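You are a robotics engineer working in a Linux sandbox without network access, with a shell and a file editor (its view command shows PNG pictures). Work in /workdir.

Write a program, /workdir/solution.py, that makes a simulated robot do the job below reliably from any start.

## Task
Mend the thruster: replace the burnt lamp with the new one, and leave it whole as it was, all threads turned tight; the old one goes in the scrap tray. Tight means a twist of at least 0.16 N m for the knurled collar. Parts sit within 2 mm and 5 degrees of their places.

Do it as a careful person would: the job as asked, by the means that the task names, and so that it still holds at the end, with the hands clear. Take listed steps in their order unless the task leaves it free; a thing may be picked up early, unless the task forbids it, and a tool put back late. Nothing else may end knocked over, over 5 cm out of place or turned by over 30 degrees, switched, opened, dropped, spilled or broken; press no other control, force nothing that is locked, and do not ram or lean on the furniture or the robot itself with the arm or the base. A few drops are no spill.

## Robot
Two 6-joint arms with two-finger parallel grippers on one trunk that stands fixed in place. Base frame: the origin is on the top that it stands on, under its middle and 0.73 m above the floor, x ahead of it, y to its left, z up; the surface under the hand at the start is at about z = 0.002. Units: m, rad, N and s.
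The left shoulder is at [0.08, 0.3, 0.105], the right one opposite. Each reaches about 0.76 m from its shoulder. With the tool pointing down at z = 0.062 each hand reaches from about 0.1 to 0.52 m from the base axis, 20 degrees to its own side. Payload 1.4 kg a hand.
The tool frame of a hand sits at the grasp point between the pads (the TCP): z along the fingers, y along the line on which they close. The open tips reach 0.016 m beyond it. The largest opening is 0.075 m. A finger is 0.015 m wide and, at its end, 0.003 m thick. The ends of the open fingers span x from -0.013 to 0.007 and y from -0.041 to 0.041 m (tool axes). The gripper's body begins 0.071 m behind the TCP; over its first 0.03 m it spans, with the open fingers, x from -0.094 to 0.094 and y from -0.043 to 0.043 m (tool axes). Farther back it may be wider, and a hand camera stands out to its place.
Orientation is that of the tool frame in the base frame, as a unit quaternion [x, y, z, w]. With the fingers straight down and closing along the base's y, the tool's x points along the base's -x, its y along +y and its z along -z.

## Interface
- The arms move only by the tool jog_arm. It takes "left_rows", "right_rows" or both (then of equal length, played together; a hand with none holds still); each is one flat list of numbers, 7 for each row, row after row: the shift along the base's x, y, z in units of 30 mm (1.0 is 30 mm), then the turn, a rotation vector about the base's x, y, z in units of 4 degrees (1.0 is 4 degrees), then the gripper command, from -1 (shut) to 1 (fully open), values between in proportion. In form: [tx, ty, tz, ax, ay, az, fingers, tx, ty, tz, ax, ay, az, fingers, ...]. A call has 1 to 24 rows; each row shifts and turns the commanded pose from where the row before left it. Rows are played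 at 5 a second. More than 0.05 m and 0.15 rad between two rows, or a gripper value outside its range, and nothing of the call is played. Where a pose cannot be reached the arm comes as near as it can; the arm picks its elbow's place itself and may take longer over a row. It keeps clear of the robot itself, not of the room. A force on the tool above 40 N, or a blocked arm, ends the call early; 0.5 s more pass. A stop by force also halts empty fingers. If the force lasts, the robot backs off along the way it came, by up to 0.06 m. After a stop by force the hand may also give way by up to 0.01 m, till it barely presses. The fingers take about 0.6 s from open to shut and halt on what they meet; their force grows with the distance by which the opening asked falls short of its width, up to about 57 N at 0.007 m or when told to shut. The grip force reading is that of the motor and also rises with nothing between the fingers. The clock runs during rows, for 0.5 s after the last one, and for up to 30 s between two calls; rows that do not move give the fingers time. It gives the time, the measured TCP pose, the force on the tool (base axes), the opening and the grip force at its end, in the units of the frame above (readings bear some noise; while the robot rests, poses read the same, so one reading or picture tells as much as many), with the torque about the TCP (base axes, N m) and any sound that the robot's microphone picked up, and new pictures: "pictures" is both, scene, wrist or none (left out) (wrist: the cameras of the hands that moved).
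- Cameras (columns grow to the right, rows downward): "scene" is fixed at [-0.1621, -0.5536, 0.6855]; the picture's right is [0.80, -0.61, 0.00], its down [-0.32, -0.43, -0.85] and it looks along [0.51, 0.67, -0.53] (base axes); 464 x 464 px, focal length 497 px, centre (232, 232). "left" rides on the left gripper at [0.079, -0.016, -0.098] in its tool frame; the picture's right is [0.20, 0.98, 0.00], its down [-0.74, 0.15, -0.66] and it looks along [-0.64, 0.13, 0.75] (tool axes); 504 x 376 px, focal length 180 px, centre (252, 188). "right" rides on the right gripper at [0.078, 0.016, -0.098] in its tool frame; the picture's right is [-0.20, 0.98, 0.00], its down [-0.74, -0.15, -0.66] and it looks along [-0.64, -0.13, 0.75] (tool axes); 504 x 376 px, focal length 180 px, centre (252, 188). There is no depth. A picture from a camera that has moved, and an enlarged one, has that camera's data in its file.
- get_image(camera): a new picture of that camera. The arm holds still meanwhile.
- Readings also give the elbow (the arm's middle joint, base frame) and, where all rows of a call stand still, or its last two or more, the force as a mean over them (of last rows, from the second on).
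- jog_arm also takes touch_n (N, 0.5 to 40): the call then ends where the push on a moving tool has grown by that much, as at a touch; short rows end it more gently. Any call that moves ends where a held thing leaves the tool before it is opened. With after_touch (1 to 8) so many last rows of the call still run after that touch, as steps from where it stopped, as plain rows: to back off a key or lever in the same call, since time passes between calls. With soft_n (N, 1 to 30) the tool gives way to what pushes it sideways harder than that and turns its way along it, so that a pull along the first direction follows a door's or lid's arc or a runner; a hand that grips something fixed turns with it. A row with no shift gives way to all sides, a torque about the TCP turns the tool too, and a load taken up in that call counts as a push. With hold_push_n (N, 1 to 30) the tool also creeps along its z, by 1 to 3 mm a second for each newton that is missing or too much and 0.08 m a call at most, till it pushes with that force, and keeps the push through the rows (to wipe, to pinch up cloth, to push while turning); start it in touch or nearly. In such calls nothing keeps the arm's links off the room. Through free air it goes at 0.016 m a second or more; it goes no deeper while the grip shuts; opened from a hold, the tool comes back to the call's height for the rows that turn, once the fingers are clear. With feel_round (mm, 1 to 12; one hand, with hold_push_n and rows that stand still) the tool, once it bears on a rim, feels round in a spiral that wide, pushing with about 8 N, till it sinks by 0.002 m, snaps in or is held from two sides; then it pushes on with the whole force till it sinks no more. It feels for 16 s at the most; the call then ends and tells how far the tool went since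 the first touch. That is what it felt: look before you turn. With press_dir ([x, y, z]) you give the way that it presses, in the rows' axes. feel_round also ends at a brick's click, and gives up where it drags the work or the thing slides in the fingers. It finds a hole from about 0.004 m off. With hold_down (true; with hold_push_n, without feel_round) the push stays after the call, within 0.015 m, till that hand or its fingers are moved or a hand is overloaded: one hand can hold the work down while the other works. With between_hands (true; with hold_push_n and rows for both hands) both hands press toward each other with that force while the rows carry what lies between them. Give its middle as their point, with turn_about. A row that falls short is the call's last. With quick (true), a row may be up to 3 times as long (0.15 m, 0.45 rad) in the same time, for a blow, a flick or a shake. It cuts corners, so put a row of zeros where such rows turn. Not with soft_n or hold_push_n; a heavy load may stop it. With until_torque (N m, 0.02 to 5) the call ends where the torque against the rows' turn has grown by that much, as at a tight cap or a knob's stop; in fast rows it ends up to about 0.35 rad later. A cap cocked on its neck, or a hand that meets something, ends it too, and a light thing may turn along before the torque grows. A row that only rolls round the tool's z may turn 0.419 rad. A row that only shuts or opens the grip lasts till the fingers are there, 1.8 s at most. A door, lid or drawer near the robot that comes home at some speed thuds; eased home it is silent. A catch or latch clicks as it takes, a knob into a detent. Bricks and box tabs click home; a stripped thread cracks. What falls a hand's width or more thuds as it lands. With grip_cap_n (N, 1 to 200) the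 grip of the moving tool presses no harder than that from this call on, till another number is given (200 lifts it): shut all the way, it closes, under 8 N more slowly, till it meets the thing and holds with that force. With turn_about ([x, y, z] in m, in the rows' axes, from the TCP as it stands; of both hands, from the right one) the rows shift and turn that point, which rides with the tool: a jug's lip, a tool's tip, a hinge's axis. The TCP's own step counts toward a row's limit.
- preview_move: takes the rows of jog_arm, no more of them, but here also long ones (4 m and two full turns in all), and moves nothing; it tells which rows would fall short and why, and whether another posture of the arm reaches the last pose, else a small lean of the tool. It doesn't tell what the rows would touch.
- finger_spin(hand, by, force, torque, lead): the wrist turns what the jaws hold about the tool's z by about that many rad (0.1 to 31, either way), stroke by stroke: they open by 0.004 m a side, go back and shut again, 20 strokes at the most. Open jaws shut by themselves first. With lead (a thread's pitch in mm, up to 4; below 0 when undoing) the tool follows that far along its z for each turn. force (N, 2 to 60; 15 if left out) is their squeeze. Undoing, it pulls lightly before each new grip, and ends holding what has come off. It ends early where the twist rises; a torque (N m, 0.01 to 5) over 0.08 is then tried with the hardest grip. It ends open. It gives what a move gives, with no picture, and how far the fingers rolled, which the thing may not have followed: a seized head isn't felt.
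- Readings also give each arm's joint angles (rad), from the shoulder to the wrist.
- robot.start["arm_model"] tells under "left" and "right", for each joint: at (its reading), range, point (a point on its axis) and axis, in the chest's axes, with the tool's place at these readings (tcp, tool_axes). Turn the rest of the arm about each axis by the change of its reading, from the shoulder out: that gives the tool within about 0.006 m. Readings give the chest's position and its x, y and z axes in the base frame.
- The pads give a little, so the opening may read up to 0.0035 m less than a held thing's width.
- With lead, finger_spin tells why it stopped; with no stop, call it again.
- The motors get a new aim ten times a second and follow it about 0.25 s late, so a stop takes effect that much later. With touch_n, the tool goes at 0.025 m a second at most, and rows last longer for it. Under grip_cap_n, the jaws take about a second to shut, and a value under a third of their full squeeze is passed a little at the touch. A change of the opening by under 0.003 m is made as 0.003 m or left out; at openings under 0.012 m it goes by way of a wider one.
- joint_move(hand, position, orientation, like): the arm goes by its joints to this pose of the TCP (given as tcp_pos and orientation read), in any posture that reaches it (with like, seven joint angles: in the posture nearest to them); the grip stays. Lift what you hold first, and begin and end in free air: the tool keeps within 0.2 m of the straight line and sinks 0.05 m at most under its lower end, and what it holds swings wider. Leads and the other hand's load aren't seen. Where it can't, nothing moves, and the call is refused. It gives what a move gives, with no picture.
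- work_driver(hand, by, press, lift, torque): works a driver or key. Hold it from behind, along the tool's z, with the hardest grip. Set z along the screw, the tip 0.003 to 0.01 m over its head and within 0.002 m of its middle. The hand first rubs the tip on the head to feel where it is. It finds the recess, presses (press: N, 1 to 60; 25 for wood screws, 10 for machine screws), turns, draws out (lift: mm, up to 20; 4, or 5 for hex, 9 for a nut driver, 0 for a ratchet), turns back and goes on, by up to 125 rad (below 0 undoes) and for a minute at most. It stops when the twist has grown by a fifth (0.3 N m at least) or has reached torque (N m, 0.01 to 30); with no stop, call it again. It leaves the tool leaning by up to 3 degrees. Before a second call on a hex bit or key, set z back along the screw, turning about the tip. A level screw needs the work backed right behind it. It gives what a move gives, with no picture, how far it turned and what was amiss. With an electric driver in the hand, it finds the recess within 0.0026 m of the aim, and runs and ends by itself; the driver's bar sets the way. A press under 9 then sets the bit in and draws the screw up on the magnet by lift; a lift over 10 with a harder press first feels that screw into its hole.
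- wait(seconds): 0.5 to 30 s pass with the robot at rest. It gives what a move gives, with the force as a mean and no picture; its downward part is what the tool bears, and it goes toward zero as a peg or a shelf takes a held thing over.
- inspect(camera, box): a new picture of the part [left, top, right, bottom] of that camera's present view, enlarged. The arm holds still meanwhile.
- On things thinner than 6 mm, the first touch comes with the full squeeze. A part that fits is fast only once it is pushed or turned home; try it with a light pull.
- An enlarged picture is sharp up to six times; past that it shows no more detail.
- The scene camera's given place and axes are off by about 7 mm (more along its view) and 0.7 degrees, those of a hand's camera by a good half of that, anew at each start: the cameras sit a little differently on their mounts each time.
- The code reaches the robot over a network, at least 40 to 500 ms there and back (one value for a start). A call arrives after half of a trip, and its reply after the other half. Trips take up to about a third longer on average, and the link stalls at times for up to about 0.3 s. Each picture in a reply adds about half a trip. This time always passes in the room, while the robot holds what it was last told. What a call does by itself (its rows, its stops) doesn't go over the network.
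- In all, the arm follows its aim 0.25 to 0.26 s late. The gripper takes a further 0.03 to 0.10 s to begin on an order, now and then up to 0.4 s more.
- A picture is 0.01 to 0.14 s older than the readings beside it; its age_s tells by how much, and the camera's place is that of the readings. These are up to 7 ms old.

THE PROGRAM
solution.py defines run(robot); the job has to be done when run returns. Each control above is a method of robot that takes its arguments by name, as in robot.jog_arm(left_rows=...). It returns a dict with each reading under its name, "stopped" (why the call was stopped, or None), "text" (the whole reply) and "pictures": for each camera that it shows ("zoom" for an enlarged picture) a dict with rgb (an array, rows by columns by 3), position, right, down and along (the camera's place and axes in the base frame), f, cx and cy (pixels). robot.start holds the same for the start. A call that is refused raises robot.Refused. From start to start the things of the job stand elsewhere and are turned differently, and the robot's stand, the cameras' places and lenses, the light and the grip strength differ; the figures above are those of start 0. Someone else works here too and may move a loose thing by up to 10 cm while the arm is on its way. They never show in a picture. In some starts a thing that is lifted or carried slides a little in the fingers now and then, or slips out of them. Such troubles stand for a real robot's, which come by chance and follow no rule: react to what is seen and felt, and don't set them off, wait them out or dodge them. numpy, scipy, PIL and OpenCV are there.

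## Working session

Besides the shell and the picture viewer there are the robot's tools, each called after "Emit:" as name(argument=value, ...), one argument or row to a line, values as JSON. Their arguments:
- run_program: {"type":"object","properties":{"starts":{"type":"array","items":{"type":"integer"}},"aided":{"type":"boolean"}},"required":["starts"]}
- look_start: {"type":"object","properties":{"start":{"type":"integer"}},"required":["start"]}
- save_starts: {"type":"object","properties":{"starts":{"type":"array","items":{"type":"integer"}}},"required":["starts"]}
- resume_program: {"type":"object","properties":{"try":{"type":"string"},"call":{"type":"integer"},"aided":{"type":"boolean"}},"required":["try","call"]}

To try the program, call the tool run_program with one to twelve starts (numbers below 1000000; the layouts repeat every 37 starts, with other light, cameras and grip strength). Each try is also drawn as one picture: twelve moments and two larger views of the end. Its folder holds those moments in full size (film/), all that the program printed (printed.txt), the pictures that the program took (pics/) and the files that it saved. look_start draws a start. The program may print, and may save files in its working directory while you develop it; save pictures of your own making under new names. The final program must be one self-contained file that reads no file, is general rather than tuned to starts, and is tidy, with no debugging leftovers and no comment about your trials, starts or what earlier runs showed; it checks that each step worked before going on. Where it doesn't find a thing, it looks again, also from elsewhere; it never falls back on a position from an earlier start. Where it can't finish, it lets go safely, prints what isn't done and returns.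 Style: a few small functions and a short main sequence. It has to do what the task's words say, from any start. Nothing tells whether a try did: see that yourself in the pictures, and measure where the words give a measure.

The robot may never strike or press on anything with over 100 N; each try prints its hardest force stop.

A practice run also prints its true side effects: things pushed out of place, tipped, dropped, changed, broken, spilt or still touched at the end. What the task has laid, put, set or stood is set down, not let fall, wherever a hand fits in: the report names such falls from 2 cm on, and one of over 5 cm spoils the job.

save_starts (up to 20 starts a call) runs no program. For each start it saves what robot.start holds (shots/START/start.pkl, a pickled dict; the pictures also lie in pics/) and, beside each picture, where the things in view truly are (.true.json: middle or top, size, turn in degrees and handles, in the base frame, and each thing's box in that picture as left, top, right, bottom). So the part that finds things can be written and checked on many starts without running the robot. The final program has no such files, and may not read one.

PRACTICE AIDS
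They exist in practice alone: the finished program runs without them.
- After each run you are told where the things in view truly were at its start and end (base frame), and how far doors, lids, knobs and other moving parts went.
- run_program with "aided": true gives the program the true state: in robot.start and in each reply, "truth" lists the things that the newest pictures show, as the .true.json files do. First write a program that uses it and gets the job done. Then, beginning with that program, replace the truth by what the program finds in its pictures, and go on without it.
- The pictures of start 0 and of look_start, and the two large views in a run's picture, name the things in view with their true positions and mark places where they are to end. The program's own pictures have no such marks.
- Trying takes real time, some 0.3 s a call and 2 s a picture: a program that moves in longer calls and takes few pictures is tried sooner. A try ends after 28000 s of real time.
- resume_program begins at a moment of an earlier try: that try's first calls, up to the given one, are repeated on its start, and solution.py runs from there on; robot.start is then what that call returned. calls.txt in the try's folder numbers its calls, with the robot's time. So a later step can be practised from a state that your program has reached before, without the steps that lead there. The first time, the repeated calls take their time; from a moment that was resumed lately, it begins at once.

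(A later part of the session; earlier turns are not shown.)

Emit:
run_program(
  starts=[111,112,113,114,115,116,117,119,121,122,124,141],
)

```text
start 111: the program ran to its end; ended at 1003 s after 710 calls; force stops 0; side effects: none; picture: runs/042_start111/film.png
truly, at the start (base frame, m): thruster body middle [0.353, 0.081, 0.058], turned -97.0 degrees; lamp middle [0.339, -0.018, 0.012], turned 142.0 degrees; thruster dome middle [0.353, 0.081, 0.132], turned -97.0 degrees; knurled collar middle [0.353, 0.081, 0.114], turned -97.0 degrees; scrap top [0.3, 0.283, 0.006], turned -90.0 degrees; landing leg middle [0.441, -0.263, 0.044], turned 180.0 degrees; landing leg middle [0.441, -0.219, 0.044], turned -180.0 degrees; white fuel tank middle [0.34, -0.262, 0.024], turned -90.0 degrees; orange fuel tank middle [0.34, -0.202, 0.024], turned -90.0 degrees; scrap tray middle [0.3, 0.283, 0.013], turned -90.0 degrees; landing leg middle [0.441, -0.175, 0.044], turned -180.0 degrees; moon base middle [0.37, -0.412, 0.037], turned -90.0 degrees; orange fuel tank middle [0.27, -0.262, 0.024], turned -90.0 degrees; landing leg middle [0.441, -0.131, 0.044], turned -180.0 degrees; leaflet middle [0.64, 0.198, 0.133], turned -89.0 degrees; leaflet middle [0.644, -0.442, 0.133], turned -90.0 degrees
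truly, at the end (base frame, m): thruster body middle [0.353, 0.081, 0.058], turned -98.0 degrees; thruster dome middle [0.353, 0.081, 0.132], turned -91.0 degrees; knurled collar middle [0.353, 0.081, 0.114], turned -50.0 degrees; burnt lamp middle [0.301, 0.283, 0.016], turned -63.0 degrees; scrap top [0.3, 0.283, 0.006], turned -90.0 degrees; landing leg middle [0.441, -0.263, 0.044], turned 180.0 degrees; landing leg middle [0.441, -0.219, 0.044], turned -180.0 degrees; white fuel tank middle [0.34, -0.262, 0.024], turned -90.0 degrees; orange fuel tank middle [0.34, -0.202, 0.024], turned -90.0 degrees; landing leg middle [0.441, -0.175, 0.044], turned -180.0 degrees; moon base middle [0.37, -0.412, 0.037], turned -90.0 degrees; orange fuel tank middle [0.27, -0.262, 0.024], turned -90.0 degrees; landing leg middle [0.441, -0.131, 0.044], turned -180.0 degrees; leaflet middle [0.644, -0.442, 0.133], turned -90.0 degrees; scrap tray middle [0.3, 0.283, 0.013], turned -90.0 degrees; leaflet middle [0.64, 0.198, 0.133], turned -89.0 degrees

start 112: the program ran to its end; ended at 940 s after 700 calls; force stops 0; side effects: none; picture: runs/042_start112/film.png
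truly, at the start (base frame, m): thruster body middle [0.427, 0.294, 0.058], turned -86.0 degrees; lamp middle [0.5, 0.148, 0.012], turned 115.0 degrees; thruster dome middle [0.427, 0.294, 0.132], turned -86.0 degrees; knurled collar middle [0.427, 0.294, 0.114], turned -86.0 degrees; scrap top [0.217, 0.087, 0.006], turned -150.0 degrees; landing leg middle [0.441, -0.213, 0.044], turned 180.0 degrees; moon base middle [0.37, -0.362, 0.037], turned -90.0 degrees; white fuel tank middle [0.34, -0.212, 0.024], turned -90.0 degrees; landing leg middle [0.441, -0.169, 0.044], turned -180.0 degrees; orange fuel tank middle [0.27, -0.212, 0.024], turned -90.0 degrees; orange fuel tank middle [0.34, -0.152, 0.024], turned -90.0 degrees; landing leg middle [0.441, -0.125, 0.044], turned -180.0 degrees; landing leg middle [0.441, -0.081, 0.044], turned -180.0 degrees; leaflet middle [0.64, 0.236, 0.133], turned -90.0 degrees; white fuel tank middle [0.28, -0.087, 0.024], turned -90.0 degrees; leaflet middle [0.644, -0.392, 0.133], turned -90.0 degrees
truly, at the end (base frame, m): thruster body middle [0.425, 0.297, 0.058], turned -92.0 degrees; thruster dome middle [0.424, 0.297, 0.132], turned -92.0 degrees; knurled collar middle [0.425, 0.297, 0.114], turned -44.0 degrees; burnt lamp middle [0.22, 0.087, 0.016], turned -136.0 degrees; scrap top [0.217, 0.087, 0.006], turned -150.0 degrees; landing leg middle [0.441, -0.213, 0.044], turned 180.0 degrees; moon base middle [0.37, -0.362, 0.037], turned -90.0 degrees; white fuel tank middle [0.34, -0.212, 0.024], turned -90.0 degrees; landing leg middle [0.441, -0.169, 0.044], turned -180.0 degrees; orange fuel tank middle [0.27, -0.212, 0.024], turned -90.0 degrees; orange fuel tank middle [0.34, -0.152, 0.024], turned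 -90.0 degrees; landing leg middle [0.441, -0.125, 0.044], turned -180.0 degrees; landing leg middle [0.441, -0.081, 0.044], turned -180.0 degrees; leaflet middle [0.64, 0.236, 0.133], turned -90.0 degrees; white fuel tank middle [0.28, -0.087, 0.024], turned -90.0 degrees; leaflet middle [0.644, -0.392, 0.133], turned -90.0 degrees
Once more: the cage slipped out of the fingers.

start 113: the program ran to its end; ended at 869 s after 738 calls; force stops 0; side effects: none; picture: runs/042_start113/film.png
truly, at the start (base frame, m): thruster body middle [0.413, 0.191, 0.058], turned -104.0 degrees; lamp middle [0.308, 0.059, 0.012], turned -111.0 degrees; thruster dome middle [0.413, 0.191, 0.132], turned -104.0 degrees; knurled collar middle [0.413, 0.191, 0.114], turned -104.0 degrees; scrap top [0.3, 0.283, 0.006], turned -90.0 degrees; landing leg middle [0.441, -0.263, 0.044], turned 180.0 degrees; landing leg middle [0.441, -0.219, 0.044], turned -180.0 degrees; white fuel tank middle [0.34, -0.262, 0.024], turned -90.0 degrees; scrap tray middle [0.3, 0.283, 0.013], turned -90.0 degrees; landing leg middle [0.441, -0.175, 0.044], turned -180.0 degrees; orange fuel tank middle [0.34, -0.202, 0.024], turned -90.0 degrees; moon base middle [0.37, -0.412, 0.037], turned -90.0 degrees; orange fuel tank middle [0.27, -0.262, 0.024], turned -90.0 degrees; landing leg middle [0.441, -0.131, 0.044], turned -180.0 degrees; leaflet middle [0.644, 0.183, 0.133], turned -90.0 degrees; leaflet middle [0.644, -0.442, 0.133], turned -90.0 degrees
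truly, at the end (base frame, m): thruster body middle [0.411, 0.193, 0.058], turned -110.0 degrees; thruster dome middle [0.411, 0.193, 0.132], turned -101.0 degrees; knurled collar middle [0.411, 0.193, 0.114], turned -58.0 degrees; burnt lamp middle [0.303, 0.286, 0.016], turned -91.0 degrees; scrap top [0.3, 0.283, 0.006], turned -90.0 degrees; landing leg middle [0.441, -0.263, 0.044], turned 180.0 degrees; landing leg middle [0.441, -0.219, 0.044], turned -180.0 degrees; white fuel tank middle [0.34, -0.262, 0.024], turned -90.0 degrees; landing leg middle [0.441, -0.175, 0.044], turned -180.0 degrees; orange fuel tank middle [0.34, -0.202, 0.024], turned -90.0 degrees; moon base middle [0.37, -0.412, 0.037], turned -90.0 degrees; orange fuel tank middle [0.27, -0.262, 0.024], turned -90.0 degrees; landing leg middle [0.441, -0.131, 0.044], turned -180.0 degrees; scrap tray middle [0.3, 0.283, 0.013], turned -90.0 degrees; leaflet middle [0.644, 0.183, 0.133], turned -90.0 degrees; leaflet middle [0.644, -0.442, 0.133], turned -90.0 degrees

start 114: the program ran to its end; ended at 1076 s after 690 calls; force stops 0; side effects: none; picture: runs/042_start114/film.png
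truly, at the start (base frame, m): thruster body middle [0.427, 0.184, 0.058], turned -88.0 degrees; lamp middle [0.303, 0.16, 0.012], turned -78.0 degrees; thruster dome middle [0.427, 0.184, 0.132], turned -88.0 degrees; knurled collar middle [0.427, 0.184, 0.114], turned -88.0 degrees; scrap top [0.3, 0.333, 0.006], turned -90.0 degrees; landing leg middle [0.441, -0.213, 0.044], turned 180.0 degrees; moon base middle [0.37, -0.362, 0.037], turned -90.0 degrees; white fuel tank middle [0.34, -0.212, 0.024], turned -90.0 degrees; scrap tray middle [0.3, 0.333, 0.013], turned -90.0 degrees; landing leg middle [0.441, -0.169, 0.044], turned -180.0 degrees; orange fuel tank middle [0.34, -0.152, 0.024], turned -90.0 degrees; landing leg middle [0.441, -0.125, 0.044], turned -180.0 degrees; landing leg middle [0.441, -0.081, 0.044], turned -180.0 degrees; leaflet middle [0.644, 0.233, 0.133], turned -90.0 degrees; white fuel tank middle [0.28, -0.087, 0.024], turned -90.0 degrees; leaflet middle [0.644, -0.392, 0.133], turned -90.0 degrees
truly, at the end (base frame, m): thruster body middle [0.427, 0.184, 0.058], turned -89.0 degrees; thruster dome middle [0.427, 0.184, 0.132], turned -95.0 degrees; knurled collar middle [0.427, 0.184, 0.114], turned -36.0 degrees; burnt lamp middle [0.303, 0.334, 0.016], turned -62.0 degrees; scrap top [0.3, 0.333, 0.006], turned -90.0 degrees; landing leg middle [0.441, -0.213, 0.044], turned 180.0 degrees; moon base middle [0.37, -0.362, 0.037], turned -90.0 degrees; white fuel tank middle [0.34, -0.212, 0.024], turned -90.0 degrees; landing leg middle [0.441, -0.169, 0.044], turned -180.0 degrees; orange fuel tank middle [0.34, -0.152, 0.024], turned -90.0 degrees; landing leg middle [0.441, -0.125, 0.044], turned -180.0 degrees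; landing leg middle [0.441, -0.081, 0.044], turned -180.0 degrees; leaflet middle [0.644, 0.233, 0.133], turned -90.0 degrees; white fuel tank middle [0.28, -0.087, 0.024], turned -90.0 degrees; leaflet middle [0.644, -0.392, 0.133], turned -90.0 degrees; engine bell middle [0.27, -0.517, 0.017], turned -90.0 degrees

start 115: the program ran to its end; ended at 747 s after 670 calls; force stops 0; side effects: none; picture: runs/042_start115/film.png
truly, at the start (base frame, m): thruster body middle [0.34, 0.082, 0.058], turned -104.0 degrees; lamp middle [0.3, -0.017, 0.012], turned 155.0 degrees; thruster dome middle [0.34, 0.082, 0.132], turned -104.0 degrees; knurled collar middle [0.34, 0.082, 0.114], turned -104.0 degrees; scrap top [0.3, 0.283, 0.006], turned -90.0 degrees; landing leg middle [0.441, -0.263, 0.044], turned 180.0 degrees; landing leg middle [0.441, -0.219, 0.044], turned -180.0 degrees; white fuel tank middle [0.34, -0.262, 0.024], turned -90.0 degrees; scrap tray middle [0.3, 0.283, 0.013], turned -90.0 degrees; landing leg middle [0.441, -0.175, 0.044], turned -180.0 degrees; orange fuel tank middle [0.34, -0.202, 0.024], turned -90.0 degrees; moon base middle [0.37, -0.412, 0.037], turned -90.0 degrees; orange fuel tank middle [0.27, -0.262, 0.024], turned -90.0 degrees; landing leg middle [0.441, -0.131, 0.044], turned -180.0 degrees; leaflet middle [0.644, 0.183, 0.133], turned -90.0 degrees; leaflet middle [0.644, -0.442, 0.133], turned -90.0 degrees
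truly, at the end (base frame, m): thruster body middle [0.341, 0.083, 0.058], turned -110.0 degrees; thruster dome middle [0.34, 0.083, 0.132], turned -120.0 degrees; knurled collar middle [0.341, 0.083, 0.114], turned -57.0 degrees; burnt lamp middle [0.302, 0.284, 0.016], turned -68.0 degrees; scrap top [0.3, 0.283, 0.006], turned -90.0 degrees; landing leg middle [0.441, -0.263, 0.044], turned 180.0 degrees; landing leg middle [0.441, -0.219, 0.044], turned -180.0 degrees; white fuel tank middle [0.34, -0.262, 0.024], turned -90.0 degrees; landing leg middle [0.441, -0.175, 0.044], turned -180.0 degrees; orange fuel tank middle [0.34, -0.202, 0.024], turned -90.0 degrees; moon base middle [0.37, -0.412, 0.037], turned -90.0 degrees; orange fuel tank middle [0.27, -0.262, 0.024], turned -90.0 degrees; landing leg middle [0.441, -0.131, 0.044], turned -180.0 degrees; leaflet middle [0.644, -0.442, 0.133], turned -90.0 degrees; scrap tray middle [0.3, 0.283, 0.013], turned -90.0 degrees; leaflet middle [0.644, 0.183, 0.133], turned -90.0 degrees

start 116: the program ran to its end; ended at 878 s after 668 calls; force stops 0; side effects: none; picture: runs/042_start116/film.png
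truly, at the start (base frame, m): thruster body middle [0.407, 0.135, 0.058], turned -120.0 degrees; lamp middle [0.274, 0.268, 0.012], turned -159.0 degrees; thruster dome middle [0.407, 0.135, 0.132], turned -120.0 degrees; knurled collar middle [0.407, 0.135, 0.114], turned -120.0 degrees; scrap top [0.233, 0.076, 0.006], turned -4.0 degrees; landing leg middle [0.441, -0.213, 0.044], turned 180.0 degrees; moon base middle [0.37, -0.362, 0.037], turned -90.0 degrees; white fuel tank middle [0.34, -0.212, 0.024], turned -90.0 degrees; landing leg middle [0.441, -0.169, 0.044], turned -180.0 degrees; orange fuel tank middle [0.27, -0.212, 0.024], turned -90.0 degrees; orange fuel tank middle [0.34, -0.152, 0.024], turned -90.0 degrees; landing leg middle [0.441, -0.125, 0.044], turned -180.0 degrees; landing leg middle [0.441, -0.081, 0.044], turned -180.0 degrees; leaflet middle [0.64, 0.235, 0.133], turned -90.0 degrees; white fuel tank middle [0.28, -0.087, 0.024], turned -90.0 degrees; leaflet middle [0.644, -0.392, 0.133], turned -90.0 degrees
truly, at the end (base frame, m): thruster body middle [0.407, 0.135, 0.058], turned -123.0 degrees; thruster dome middle [0.408, 0.135, 0.132], turned -130.0 degrees; knurled collar middle [0.407, 0.135, 0.114], turned -64.0 degrees; burnt lamp middle [0.236, 0.077, 0.016], turned -147.0 degrees; scrap top [0.233, 0.076, 0.006], turned -4.0 degrees; landing leg middle [0.441, -0.213, 0.044], turned 180.0 degrees; moon base middle [0.37, -0.362, 0.037], turned -90.0 degrees; white fuel tank middle [0.34, -0.212, 0.024], turned -90.0 degrees; landing leg middle [0.441, -0.169, 0.044], turned -180.0 degrees; orange fuel tank middle [0.27, -0.212, 0.024], turned -90.0 degrees; orange fuel tank middle [0.34, -0.152, 0.024], turned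 -90.0 degrees; landing leg middle [0.441, -0.125, 0.044], turned -180.0 degrees; landing leg middle [0.441, -0.081, 0.044], turned -180.0 degrees; leaflet middle [0.644, -0.392, 0.133], turned -90.0 degrees; white fuel tank middle [0.28, -0.087, 0.024], turned -90.0 degrees; engine bell middle [0.27, -0.517, 0.017], turned -90.0 degrees

start 117: the program ran to its end; ended at 945 s after 732 calls; force stops 0; side effects: none; picture: runs/042_start117/film.png
truly, at the start (base frame, m): thruster body middle [0.409, 0.114, 0.058], turned -71.0 degrees; lamp middle [0.306, 0.143, 0.012], turned -130.0 degrees; thruster dome middle [0.409, 0.114, 0.132], turned -71.0 degrees; knurled collar middle [0.409, 0.114, 0.114], turned -71.0 degrees; scrap top [0.3, 0.283, 0.006], turned -90.0 degrees; landing leg middle [0.441, -0.263, 0.044], turned 180.0 degrees; landing leg middle [0.441, -0.219, 0.044], turned -180.0 degrees; white fuel tank middle [0.34, -0.262, 0.024], turned -90.0 degrees; scrap tray middle [0.3, 0.283, 0.013], turned -90.0 degrees; landing leg middle [0.441, -0.175, 0.044], turned -180.0 degrees; orange fuel tank middle [0.34, -0.202, 0.024], turned -90.0 degrees; moon base middle [0.37, -0.412, 0.037], turned -90.0 degrees; landing leg middle [0.441, -0.131, 0.044], turned -180.0 degrees; white fuel tank middle [0.28, -0.137, 0.024], turned -90.0 degrees; leaflet middle [0.644, 0.183, 0.133], turned -90.0 degrees; leaflet middle [0.644, -0.442, 0.133], turned -90.0 degrees
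truly, at the end (base frame, m): thruster body middle [0.405, 0.117, 0.058], turned -79.0 degrees; thruster dome middle [0.405, 0.117, 0.132], turned -82.0 degrees; knurled collar middle [0.405, 0.117, 0.114], turned -39.0 degrees; burnt lamp middle [0.301, 0.284, 0.016], turned -47.0 degrees; scrap top [0.3, 0.283, 0.006], turned -90.0 degrees; landing leg middle [0.441, -0.263, 0.044], turned 180.0 degrees; landing leg middle [0.441, -0.219, 0.044], turned -180.0 degrees; white fuel tank middle [0.34, -0.262, 0.024], turned -90.0 degrees; landing leg middle [0.441, -0.175, 0.044], turned -180.0 degrees; orange fuel tank middle [0.34, -0.202, 0.024], turned -90.0 degrees; moon base middle [0.37, -0.412, 0.037], turned -90.0 degrees; landing leg middle [0.441, -0.131, 0.044], turned -180.0 degrees; white fuel tank middle [0.28, -0.137, 0.024], turned -90.0 degrees; leaflet middle [0.644, 0.183, 0.133], turned -90.0 degrees; leaflet middle [0.644, -0.442, 0.133], turned -90.0 degrees; scrap tray middle [0.3, 0.283, 0.013], turned -90.0 degrees
Once more: the new lamp has moved.

start 119: the program ran to its end; ended at 309 s after 188 calls; force stops 0; side effects: none; picture: runs/042_start119/film.png
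truly, at the start (base frame, m): thruster body middle [0.302, 0.161, 0.058], turned -89.0 degrees; lamp middle [0.491, 0.246, 0.012], turned 163.0 degrees; thruster dome middle [0.302, 0.161, 0.132], turned -89.0 degrees; knurled collar middle [0.302, 0.161, 0.114], turned -89.0 degrees; scrap top [0.3, 0.333, 0.006], turned -90.0 degrees; landing leg middle [0.441, -0.213, 0.044], turned 180.0 degrees; moon base middle [0.37, -0.362, 0.037], turned -90.0 degrees; white fuel tank middle [0.34, -0.212, 0.024], turned -90.0 degrees; scrap tray middle [0.3, 0.333, 0.013], turned -90.0 degrees; landing leg middle [0.441, -0.169, 0.044], turned -180.0 degrees; orange fuel tank middle [0.27, -0.212, 0.024], turned -90.0 degrees; orange fuel tank middle [0.34, -0.152, 0.024], turned -90.0 degrees; landing leg middle [0.441, -0.125, 0.044], turned -180.0 degrees; landing leg middle [0.441, -0.081, 0.044], turned -180.0 degrees; leaflet middle [0.642, 0.236, 0.133], turned -88.0 degrees; leaflet middle [0.644, -0.392, 0.133], turned -90.0 degrees
truly, at the end (base frame, m): thruster body middle [0.302, 0.161, 0.058], turned -89.0 degrees; lamp middle [0.491, 0.246, 0.012], turned 163.0 degrees; vane cage middle [0.301, 0.161, 0.125], turned -83.0 degrees; thruster dome middle [0.407, 0.372, 0.02], turned -42.0 degrees; knurled collar middle [0.411, 0.282, 0.01], turned -14.0 degrees; scrap top [0.3, 0.333, 0.006], turned -90.0 degrees; landing leg middle [0.441, -0.213, 0.044], turned 180.0 degrees; moon base middle [0.37, -0.362, 0.037], turned -90.0 degrees; white fuel tank middle [0.34, -0.212, 0.024], turned -90.0 degrees; landing leg middle [0.441, -0.169, 0.044], turned -180.0 degrees; orange fuel tank middle [0.27, -0.212, 0.024], turned -90.0 degrees; orange fuel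 tank middle [0.34, -0.152, 0.024], turned -90.0 degrees; landing leg middle [0.441, -0.125, 0.044], turned -180.0 degrees; scrap tray middle [0.3, 0.333, 0.013], turned -90.0 degrees; landing leg middle [0.441, -0.081, 0.044], turned -180.0 degrees; leaflet middle [0.644, -0.392, 0.133], turned -90.0 degrees
Once more: the dome slipped out of the fingers.
Can't take the dome off: the arm was stopped on its way.
Not done: take the dome off; take the cage off; put the burnt lamp in the scrap tray; put the new lamp in; put the cage back; put the dome back; screw the collar tight

start 121: the program ran to its end; ended at 1127 s after 700 calls; force stops 0; side effects: none; picture: runs/042_start121/film.png
truly, at the start (base frame, m): thruster body middle [0.42, 0.259, 0.058], turned -85.0 degrees; lamp middle [0.393, 0.06, 0.012], turned -163.0 degrees; thruster dome middle [0.42, 0.259, 0.132], turned -85.0 degrees; knurled collar middle [0.42, 0.259, 0.114], turned -85.0 degrees; scrap top [0.3, 0.383, 0.006], turned -90.0 degrees; moon base middle [0.37, -0.312, 0.037], turned -90.0 degrees; scrap tray middle [0.3, 0.383, 0.013], turned -90.0 degrees; landing leg middle [0.441, -0.163, 0.044], turned 180.0 degrees; white fuel tank middle [0.34, -0.162, 0.024], turned -90.0 degrees; landing leg middle [0.441, -0.119, 0.044], turned -180.0 degrees; orange fuel tank middle [0.34, -0.102, 0.024], turned -90.0 degrees; landing leg middle [0.441, -0.075, 0.044], turned -180.0 degrees; engine bell middle [0.27, -0.467, 0.017], turned -90.0 degrees; leaflet middle [0.644, -0.342, 0.133], turned -90.0 degrees; landing leg middle [0.441, -0.031, 0.044], turned -180.0 degrees; white fuel tank middle [0.28, -0.037, 0.024], turned -90.0 degrees
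truly, at the end (base frame, m): thruster body middle [0.419, 0.26, 0.058], turned -88.0 degrees; thruster dome middle [0.42, 0.26, 0.132], turned -88.0 degrees; knurled collar middle [0.419, 0.26, 0.114], turned -51.0 degrees; burnt lamp middle [0.303, 0.387, 0.016], turned -59.0 degrees; scrap top [0.3, 0.383, 0.006], turned -90.0 degrees; moon base middle [0.37, -0.312, 0.037], turned -90.0 degrees; landing leg middle [0.441, -0.163, 0.044], turned 180.0 degrees; white fuel tank middle [0.34, -0.162, 0.024], turned -90.0 degrees; landing leg middle [0.441, -0.119, 0.044], turned -180.0 degrees; orange fuel tank middle [0.34, -0.102, 0.024], turned -90.0 degrees; landing leg middle [0.441, -0.075, 0.044], turned -180.0 degrees; engine bell middle [0.27, -0.467, 0.017], turned -90.0 degrees; leaflet middle [0.644, -0.342, 0.133], turned -90.0 degrees; leaflet middle [0.637, 0.293, 0.133], turned -89.0 degrees; scrap tray middle [0.3, 0.383, 0.013], turned -90.0 degrees; landing leg middle [0.441, -0.031, 0.044], turned -180.0 degrees

start 122: the program ran to its end; ended at 1160 s after 834 calls; force stops 0; side effects: none; picture: runs/042_start122/film.png
truly, at the start (base frame, m): thruster body middle [0.303, 0.109, 0.058], turned -69.0 degrees; lamp middle [0.246, 0.008, 0.012], turned 29.0 degrees; thruster dome middle [0.303, 0.109, 0.132], turned -69.0 degrees; knurled collar middle [0.303, 0.109, 0.114], turned -69.0 degrees; scrap top [0.437, 0.146, 0.006], turned -93.0 degrees; landing leg middle [0.441, -0.263, 0.044], turned 180.0 degrees; landing leg middle [0.441, -0.219, 0.044], turned -180.0 degrees; white fuel tank middle [0.34, -0.262, 0.024], turned -90.0 degrees; landing leg middle [0.441, -0.175, 0.044], turned -180.0 degrees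; orange fuel tank middle [0.34, -0.202, 0.024], turned -90.0 degrees; moon base middle [0.37, -0.412, 0.037], turned -90.0 degrees; orange fuel tank middle [0.27, -0.262, 0.024], turned -90.0 degrees; landing leg middle [0.441, -0.131, 0.044], turned -180.0 degrees; scrap tray middle [0.437, 0.146, 0.013], turned -93.0 degrees; leaflet middle [0.644, 0.183, 0.133], turned -90.0 degrees; leaflet middle [0.644, -0.442, 0.133], turned -90.0 degrees
truly, at the end (base frame, m): thruster body middle [0.303, 0.112, 0.058], turned -74.0 degrees; thruster dome middle [0.303, 0.111, 0.132], turned -87.0 degrees; knurled collar middle [0.303, 0.112, 0.114], turned -17.0 degrees; burnt lamp middle [0.44, 0.146, 0.016], turned -66.0 degrees; scrap top [0.437, 0.146, 0.006], turned -93.0 degrees; landing leg middle [0.441, -0.263, 0.044], turned 180.0 degrees; landing leg middle [0.441, -0.219, 0.044], turned -180.0 degrees; white fuel tank middle [0.34, -0.262, 0.024], turned -90.0 degrees; landing leg middle [0.441, -0.175, 0.044], turned -180.0 degrees; orange fuel tank middle [0.34, -0.202, 0.024], turned -90.0 degrees; moon base middle [0.37, -0.412, 0.037], turned -90.0 degrees; orange fuel tank middle [0.27, -0.262, 0.024], turned -90.0 degrees; landing leg middle [0.441, -0.131, 0.044], turned -180.0 degrees; scrap tray middle [0.437, 0.146, 0.013], turned -93.0 degrees; leaflet middle [0.644, -0.442, 0.133], turned -90.0 degrees; leaflet middle [0.644, 0.183, 0.133], turned -90.0 degrees
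Once more: the collar slipped out of the fingers.
Once more: the cage slipped out of the fingers.
Once more: the cage lay awkwardly.
Once more: the cage has moved.

start 124: the program ran to its end; ended at 834 s after 666 calls; force stops 0; side effects: none; picture: runs/042_start124/film.png
truly, at the start (base frame, m): thruster body middle [0.423, 0.177, 0.058], turned -64.0 degrees; lamp middle [0.305, 0.165, 0.012], turned -143.0 degrees; thruster dome middle [0.423, 0.177, 0.132], turned -64.0 degrees; knurled collar middle [0.423, 0.177, 0.114], turned -64.0 degrees; scrap top [0.3, 0.333, 0.006], turned -90.0 degrees; landing leg middle [0.441, -0.213, 0.044], turned 180.0 degrees; moon base middle [0.37, -0.362, 0.037], turned -90.0 degrees; white fuel tank middle [0.34, -0.212, 0.024], turned -90.0 degrees; scrap tray middle [0.3, 0.333, 0.013], turned -90.0 degrees; landing leg middle [0.441, -0.169, 0.044], turned -180.0 degrees; orange fuel tank middle [0.27, -0.212, 0.024], turned -90.0 degrees; orange fuel tank middle [0.34, -0.152, 0.024], turned -90.0 degrees; landing leg middle [0.441, -0.125, 0.044], turned -180.0 degrees; landing leg middle [0.441, -0.081, 0.044], turned -180.0 degrees; leaflet middle [0.649, 0.245, 0.133], turned -90.0 degrees; leaflet middle [0.644, -0.392, 0.133], turned -90.0 degrees
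truly, at the end (base frame, m): thruster body middle [0.421, 0.179, 0.058], turned -69.0 degrees; thruster dome middle [0.421, 0.179, 0.132], turned -80.0 degrees; knurled collar middle [0.421, 0.179, 0.114], turned -11.0 degrees; burnt lamp middle [0.301, 0.333, 0.016], turned -35.0 degrees; scrap top [0.3, 0.333, 0.006], turned -90.0 degrees; landing leg middle [0.441, -0.213, 0.044], turned 180.0 degrees; moon base middle [0.37, -0.362, 0.037], turned -90.0 degrees; white fuel tank middle [0.34, -0.212, 0.024], turned -90.0 degrees; landing leg middle [0.441, -0.169, 0.044], turned -180.0 degrees; orange fuel tank middle [0.27, -0.212, 0.024], turned -90.0 degrees; orange fuel tank middle [0.34, -0.152, 0.024], turned -90.0 degrees; landing leg middle [0.441, -0.125, 0.044], turned -180.0 degrees; landing leg middle [0.441, -0.081, 0.044], turned -180.0 degrees; leaflet middle [0.644, -0.392, 0.133], turned -90.0 degrees; white fuel tank middle [0.28, -0.087, 0.024], turned -90.0 degrees; leaflet middle [0.649, 0.245, 0.133], turned -90.0 degrees

start 141: the program ran to its end; ended at 973 s after 745 calls; force stops 0; side effects: none; picture: runs/042_start141/film.png
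truly, at the start (base frame, m): thruster body middle [0.339, 0.162, 0.058], turned -45.0 degrees; lamp middle [0.149, 0.247, 0.012], turned -7.0 degrees; thruster dome middle [0.339, 0.162, 0.132], turned -45.0 degrees; knurled collar middle [0.339, 0.162, 0.114], turned -45.0 degrees; scrap top [0.199, 0.12, 0.006], turned -3.0 degrees; landing leg middle [0.341, -0.213, 0.044], turned 180.0 degrees; landing leg middle [0.341, -0.169, 0.044], turned -180.0 degrees; leaflet middle [0.549, 0.23, 0.133], turned -90.0 degrees; leaflet middle [0.544, -0.392, 0.133], turned -90.0 degrees; moon base middle [0.27, -0.362, 0.037], turned -90.0 degrees; landing leg middle [0.341, -0.125, 0.044], turned -180.0 degrees; white fuel tank middle [0.24, -0.212, 0.024], turned -90.0 degrees; scrap tray middle [0.199, 0.12, 0.013], turned -3.0 degrees; white fuel tank middle [0.18, -0.087, 0.024], turned -90.0 degrees; engine bell middle [0.17, -0.517, 0.017], turned -90.0 degrees
truly, at the end (base frame, m): thruster body middle [0.339, 0.164, 0.058], turned -47.0 degrees; thruster dome middle [0.339, 0.164, 0.132], turned -56.0 degrees; knurled collar middle [0.339, 0.164, 0.114], turned 5.0 degrees; burnt lamp middle [0.202, 0.118, 0.016], turned -70.0 degrees; scrap top [0.199, 0.12, 0.006], turned -3.0 degrees; landing leg middle [0.341, -0.213, 0.044], turned 180.0 degrees; landing leg middle [0.341, -0.169, 0.044], turned -180.0 degrees; leaflet middle [0.544, -0.392, 0.133], turned -90.0 degrees; moon base middle [0.27, -0.362, 0.037], turned -90.0 degrees; landing leg middle [0.341, -0.125, 0.044], turned -180.0 degrees; white fuel tank middle [0.24, -0.212, 0.024], turned -90.0 degrees; leaflet middle [0.549, 0.23, 0.133], turned -90.0 degrees; scrap tray middle [0.199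, 0.12, 0.013], turned -3.0 degrees; white fuel tank middle [0.18, -0.087, 0.024], turned -90.0 degrees; engine bell middle [0.17, -0.517, 0.017], turned -90.0 degrees
Once more: the new lamp lay awkwardly.
```

```bash
cd /workdir; tail -32 runs/042_start119/calls.txt | cut -c1-200; ls runs/042_start119/pics | tail -8
```

```text
157 262.5 s jog_arm
158 264.2 s jog_arm
159 264.5 s get_image
160 265.3 s inspect
161 267.5 s jog_arm
162 267.8 s get_image
163 268.4 s inspect
164 271.3 s jog_arm
165 271.5 s get_image
166 272.3 s inspect
167 274.1 s jog_arm
168 275.1 s jog_arm
169 278.5 s jog_arm
170 279.6 s jog_arm
171 281.4 s jog_arm
172 282.4 s jog_arm
173 283.4 s jog_arm
174 284.4 s jog_arm
175 285.3 s jog_arm
176 286.3 s jog_arm
177 287.2 s jog_arm
178 288.4 s jog_arm
179 288.7 s inspect
180 291.7 s jog_arm
181 295.3 s jog_arm
182 297.1 s jog_arm
183 297.4 s get_image
184 301.7 s jog_arm
185 302.4 s jog_arm
186 304.2 s jog_arm
187 305.8 s jog_arm
188 308.7 s jog_arm
198_left.json
198_left.png
199_zoom.json
199_zoom.png
213_zoom.json
213_zoom.png
218_left.json
218_left.png
```

View /workdir/runs/042_start119/film.png

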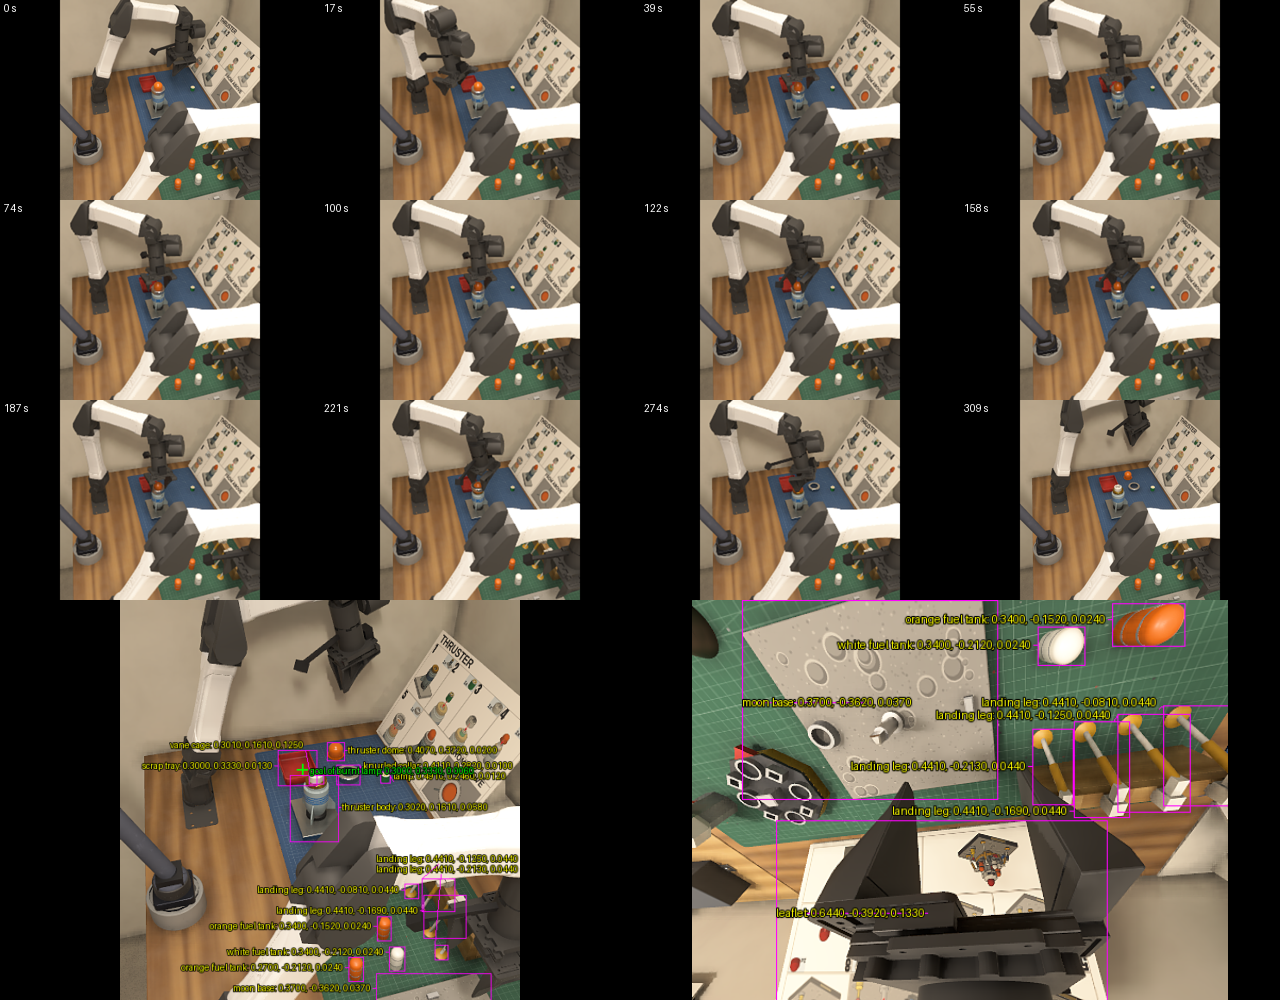

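```bash
cd /workdir; cat > solution.py <<'E'
def run(robot): print(robot.start['stopped'], robot.start['text'][:900])
E
```

```text
(no output)
```

Emit:
resume_program(
  try="042_start119",
  call=184,
)

```text
start 119: the program ran to its end; ended at 302 s after 0 calls; force stops 0; side effects: none; picture: runs/043_start119/film.png
truly, at the start (base frame, m): thruster body middle [0.302, 0.161, 0.058], turned -89.0 degrees; lamp middle [0.491, 0.246, 0.012], turned 163.0 degrees; thruster dome middle [0.302, 0.161, 0.132], turned -89.0 degrees; knurled collar middle [0.302, 0.161, 0.114], turned -89.0 degrees; scrap top [0.3, 0.333, 0.006], turned -90.0 degrees; landing leg middle [0.441, -0.213, 0.044], turned 180.0 degrees; moon base middle [0.37, -0.362, 0.037], turned -90.0 degrees; white fuel tank middle [0.34, -0.212, 0.024], turned -90.0 degrees; scrap tray middle [0.3, 0.333, 0.013], turned -90.0 degrees; landing leg middle [0.441, -0.169, 0.044], turned -180.0 degrees; orange fuel tank middle [0.27, -0.212, 0.024], turned -90.0 degrees; orange fuel tank middle [0.34, -0.152, 0.024], turned -90.0 degrees; landing leg middle [0.441, -0.125, 0.044], turned -180.0 degrees; landing leg middle [0.441, -0.081, 0.044], turned -180.0 degrees; leaflet middle [0.642, 0.236, 0.133], turned -88.0 degrees; leaflet middle [0.644, -0.392, 0.133], turned -90.0 degrees
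truly, at the end (base frame, m): thruster body middle [0.302, 0.161, 0.058], turned -89.0 degrees; lamp middle [0.491, 0.246, 0.012], turned 163.0 degrees; vane cage middle [0.301, 0.161, 0.125], turned -83.0 degrees; thruster dome middle [0.407, 0.372, 0.02], turned -42.0 degrees; knurled collar middle [0.411, 0.282, 0.01], turned -14.0 degrees; scrap top [0.3, 0.333, 0.006], turned -90.0 degrees; landing leg middle [0.441, -0.213, 0.044], turned 180.0 degrees; moon base middle [0.37, -0.362, 0.037], turned -90.0 degrees; scrap tray middle [0.3, 0.333, 0.013], turned -90.0 degrees; white fuel tank middle [0.34, -0.212, 0.024], turned -90.0 degrees; landing leg middle [0.441, -0.169, 0.044], turned -180.0 degrees; orange fuel tank middle [0.27, -0.212, 0.024], turned -90.0 degrees; orange fuel tank middle [0.34, -0.152, 0.024], turned -90.0 degrees; landing leg middle [0.441, -0.125, 0.044], turned -180.0 degrees; landing leg middle [0.441, -0.081, 0.044], turned -180.0 degrees; leaflet middle [0.642, 0.236, 0.133], turned -88.0 degrees
stopped in row 4 (left hand): the held thing left the tool; the commanded pose is now the measured one t: 301.7
left_tcp_pos: [0.4213, 0.3749, 0.0481]
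left_orientation: [-0.102, 0.986, 0.03, 0.129]
left_force: [0.4, -0.3, 0.5]
left_ft_torque: [0.0, 0.0, 0.0]
left_width: 0.0
left_finger_force: 4.7
left_joint angles: [-0.188, 0.328, 0.0, 1.737, 0.815, 1.609, 0.012]
left_elbow: [0.163, 0.3201, 0.3549]
right_tcp_pos: [0.3979, -0.2968, 0.1184]
right_orientation: [0.001, 1.0, 0.002, -0.017]
right_force: [0.0, -0.3, 0.1]
right_ft_torque: [-0.03, 0.0, 0.0]
right_width: 0.0751
right_finger_force: 0.0
right_joint angles: [0.005, 0.464, 0.0, 1.283, 1.428, 1.567, 0.007]
right_elbow: [0.1979, -0.2991, 0.3411]
left joints allow a turn about the tool's z of: [2.094, -2.094]
chest position: [0.0001, 0.0, 0.1048]
chest axes: [[1.0, 0.0, 0.0], [0.0, 1.0, 0.0], [0.0, 0.0, 1.0]]
stopped in row 4 (left hand): the held thing left the tool; the commanded pose is now the measured one
```

Emit:
resume_program(
  try="042_start119",
  call=185,
)

```text
start 119: the program ran to its end; ended at 302 s after 0 calls; force stops 0; side effects: ep dome is still touched; picture: runs/044_start119/film.png
truly, at the start (base frame, m): thruster body middle [0.302, 0.161, 0.058], turned -89.0 degrees; lamp middle [0.491, 0.246, 0.012], turned 163.0 degrees; thruster dome middle [0.302, 0.161, 0.132], turned -89.0 degrees; knurled collar middle [0.302, 0.161, 0.114], turned -89.0 degrees; scrap top [0.3, 0.333, 0.006], turned -90.0 degrees; landing leg middle [0.441, -0.213, 0.044], turned 180.0 degrees; moon base middle [0.37, -0.362, 0.037], turned -90.0 degrees; white fuel tank middle [0.34, -0.212, 0.024], turned -90.0 degrees; scrap tray middle [0.3, 0.333, 0.013], turned -90.0 degrees; landing leg middle [0.441, -0.169, 0.044], turned -180.0 degrees; orange fuel tank middle [0.27, -0.212, 0.024], turned -90.0 degrees; orange fuel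 tank middle [0.34, -0.152, 0.024], turned -90.0 degrees; landing leg middle [0.441, -0.125, 0.044], turned -180.0 degrees; landing leg middle [0.441, -0.081, 0.044], turned -180.0 degrees; leaflet middle [0.642, 0.236, 0.133], turned -88.0 degrees; leaflet middle [0.644, -0.392, 0.133], turned -90.0 degrees
truly, at the end (base frame, m): thruster body middle [0.302, 0.161, 0.058], turned -89.0 degrees; lamp middle [0.491, 0.246, 0.012], turned 163.0 degrees; vane cage middle [0.301, 0.161, 0.125], turned -83.0 degrees; thruster dome middle [0.418, 0.374, 0.186], turned -38.0 degrees; knurled collar middle [0.411, 0.282, 0.01], turned -14.0 degrees; scrap top [0.3, 0.333, 0.006], turned -90.0 degrees; landing leg middle [0.441, -0.213, 0.044], turned 180.0 degrees; moon base middle [0.37, -0.362, 0.037], turned -90.0 degrees; white fuel tank middle [0.34, -0.212, 0.024], turned -90.0 degrees; landing leg middle [0.441, -0.169, 0.044], turned -180.0 degrees; orange fuel tank middle [0.27, -0.212, 0.024], turned -90.0 degrees; orange fuel tank middle [0.34, -0.152, 0.024], turned -90.0 degrees; landing leg middle [0.441, -0.125, 0.044], turned -180.0 degrees; scrap tray middle [0.3, 0.333, 0.013], turned -90.0 degrees; landing leg middle [0.441, -0.081, 0.044], turned -180.0 degrees; leaflet middle [0.644, -0.392, 0.133], turned -90.0 degrees
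None t: 302.1
left_tcp_pos: [0.4172, 0.3728, 0.1907]
left_orientation: [-0.1, 0.987, 0.029, 0.125]
left_force: [-0.8, -0.4, 0.0]
left_ft_torque: [0.0, -0.02, 0.01]
left_width: 0.0348
left_finger_force: 15.6
left_joint angles: [-0.185, 0.339, 0.0, 1.148, 1.401, 1.607, 0.01]
left_elbow: [0.166, 0.3201, 0.3539]
right_tcp_pos: [0.3979, -0.2969, 0.1184]
right_orientation: [0.001, 1.0, 0.002, -0.017]
right_force: [0.0, -0.3, 0.1]
right_ft_torque: [-0.03, 0.0, 0.0]
right_width: 0.0751
right_finger_force: 0.0
right_joint angles: [0.005, 0.464, 0.0, 1.283, 1.428, 1.567, 0.007]
right_elbow: [0.1979, -0.2991, 0.3411]
left joints allow a turn about the tool's z of: [2.094, -2.094]
chest position: [0.0001, 0.0, 0.1048]
chest axes: [[1.0, 0.0, 0.0], [0.0, 1.0, 0.0], [0.0, 0.0, 1.0]]
```

```bash
cd /workdir; cat > solution.py <<'E'
def run(robot):
    print(robot.start['stopped'], robot.start['t'])
    for k in range(3):
        r=robot.jog_arm(left_rows=[0,0,0.7,0,0,0,-1]*2+[0,0,0,0,0,0,-1],pictures='none')
        print(r['stopped'], r['t'], r['left_tcp_pos'], r['left_width'], r['text'].split('\n')[-2:])
E
```

```text
(no output)
```

Emit:
resume_program(
  try="042_start119",
  call=184,
)

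```text
start 119: the program ran to its end; ended at 305 s after 3 calls; force stops 0; side effects: ep dome is still touched; picture: runs/045_start119/film.png
truly, at the start (base frame, m): thruster body middle [0.302, 0.161, 0.058], turned -89.0 degrees; lamp middle [0.491, 0.246, 0.012], turned 163.0 degrees; thruster dome middle [0.302, 0.161, 0.132], turned -89.0 degrees; knurled collar middle [0.302, 0.161, 0.114], turned -89.0 degrees; scrap top [0.3, 0.333, 0.006], turned -90.0 degrees; landing leg middle [0.441, -0.213, 0.044], turned 180.0 degrees; moon base middle [0.37, -0.362, 0.037], turned -90.0 degrees; white fuel tank middle [0.34, -0.212, 0.024], turned -90.0 degrees; scrap tray middle [0.3, 0.333, 0.013], turned -90.0 degrees; landing leg middle [0.441, -0.169, 0.044], turned -180.0 degrees; orange fuel tank middle [0.27, -0.212, 0.024], turned -90.0 degrees; orange fuel tank middle [0.34, -0.152, 0.024], turned -90.0 degrees; landing leg middle [0.441, -0.125, 0.044], turned -180.0 degrees; landing leg middle [0.441, -0.081, 0.044], turned -180.0 degrees; leaflet middle [0.642, 0.236, 0.133], turned -88.0 degrees; leaflet middle [0.644, -0.392, 0.133], turned -90.0 degrees
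truly, at the end (base frame, m): thruster body middle [0.302, 0.161, 0.058], turned -89.0 degrees; lamp middle [0.491, 0.246, 0.012], turned 163.0 degrees; vane cage middle [0.301, 0.161, 0.125], turned -83.0 degrees; thruster dome middle [0.419, 0.374, 0.168], turned -38.0 degrees; knurled collar middle [0.411, 0.282, 0.01], turned -14.0 degrees; scrap top [0.3, 0.333, 0.006], turned -90.0 degrees; landing leg middle [0.441, -0.213, 0.044], turned 180.0 degrees; moon base middle [0.37, -0.362, 0.037], turned -90.0 degrees; white fuel tank middle [0.34, -0.212, 0.024], turned -90.0 degrees; landing leg middle [0.441, -0.169, 0.044], turned -180.0 degrees; orange fuel tank middle [0.27, -0.212, 0.024], turned -90.0 degrees; orange fuel tank middle [0.34, -0.152, 0.024], turned -90.0 degrees; landing leg middle [0.441, -0.125, 0.044], turned -180.0 degrees; scrap tray middle [0.3, 0.333, 0.013], turned -90.0 degrees; landing leg middle [0.441, -0.081, 0.044], turned -180.0 degrees; leaflet middle [0.644, -0.392, 0.133], turned -90.0 degrees
None 299.9
None 301.3 [0.4176, 0.3724, 0.0835] 0.0348 ['chest position: [0.0001, 0.0, 0.1048]', 'chest axes: [[1.0, 0.0, 0.0], [0.0, 1.0, 0.0], [0.0, 0.0, 1.0]]']
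None 303.2 [0.4186, 0.3734, 0.1282] 0.0348 ['chest position: [0.0001, 0.0, 0.1048]', 'chest axes: [[1.0, 0.0, 0.0], [0.0, 1.0, 0.0], [0.0, 0.0, 1.0]]']
None 304.5 [0.4178, 0.3731, 0.1729] 0.0348 ['chest position: [0.0001, 0.0, 0.1048]', 'chest axes: [[1.0, 0.0, 0.0], [0.0, 1.0, 0.0], [0.0, 0.0, 1.0]]']
```

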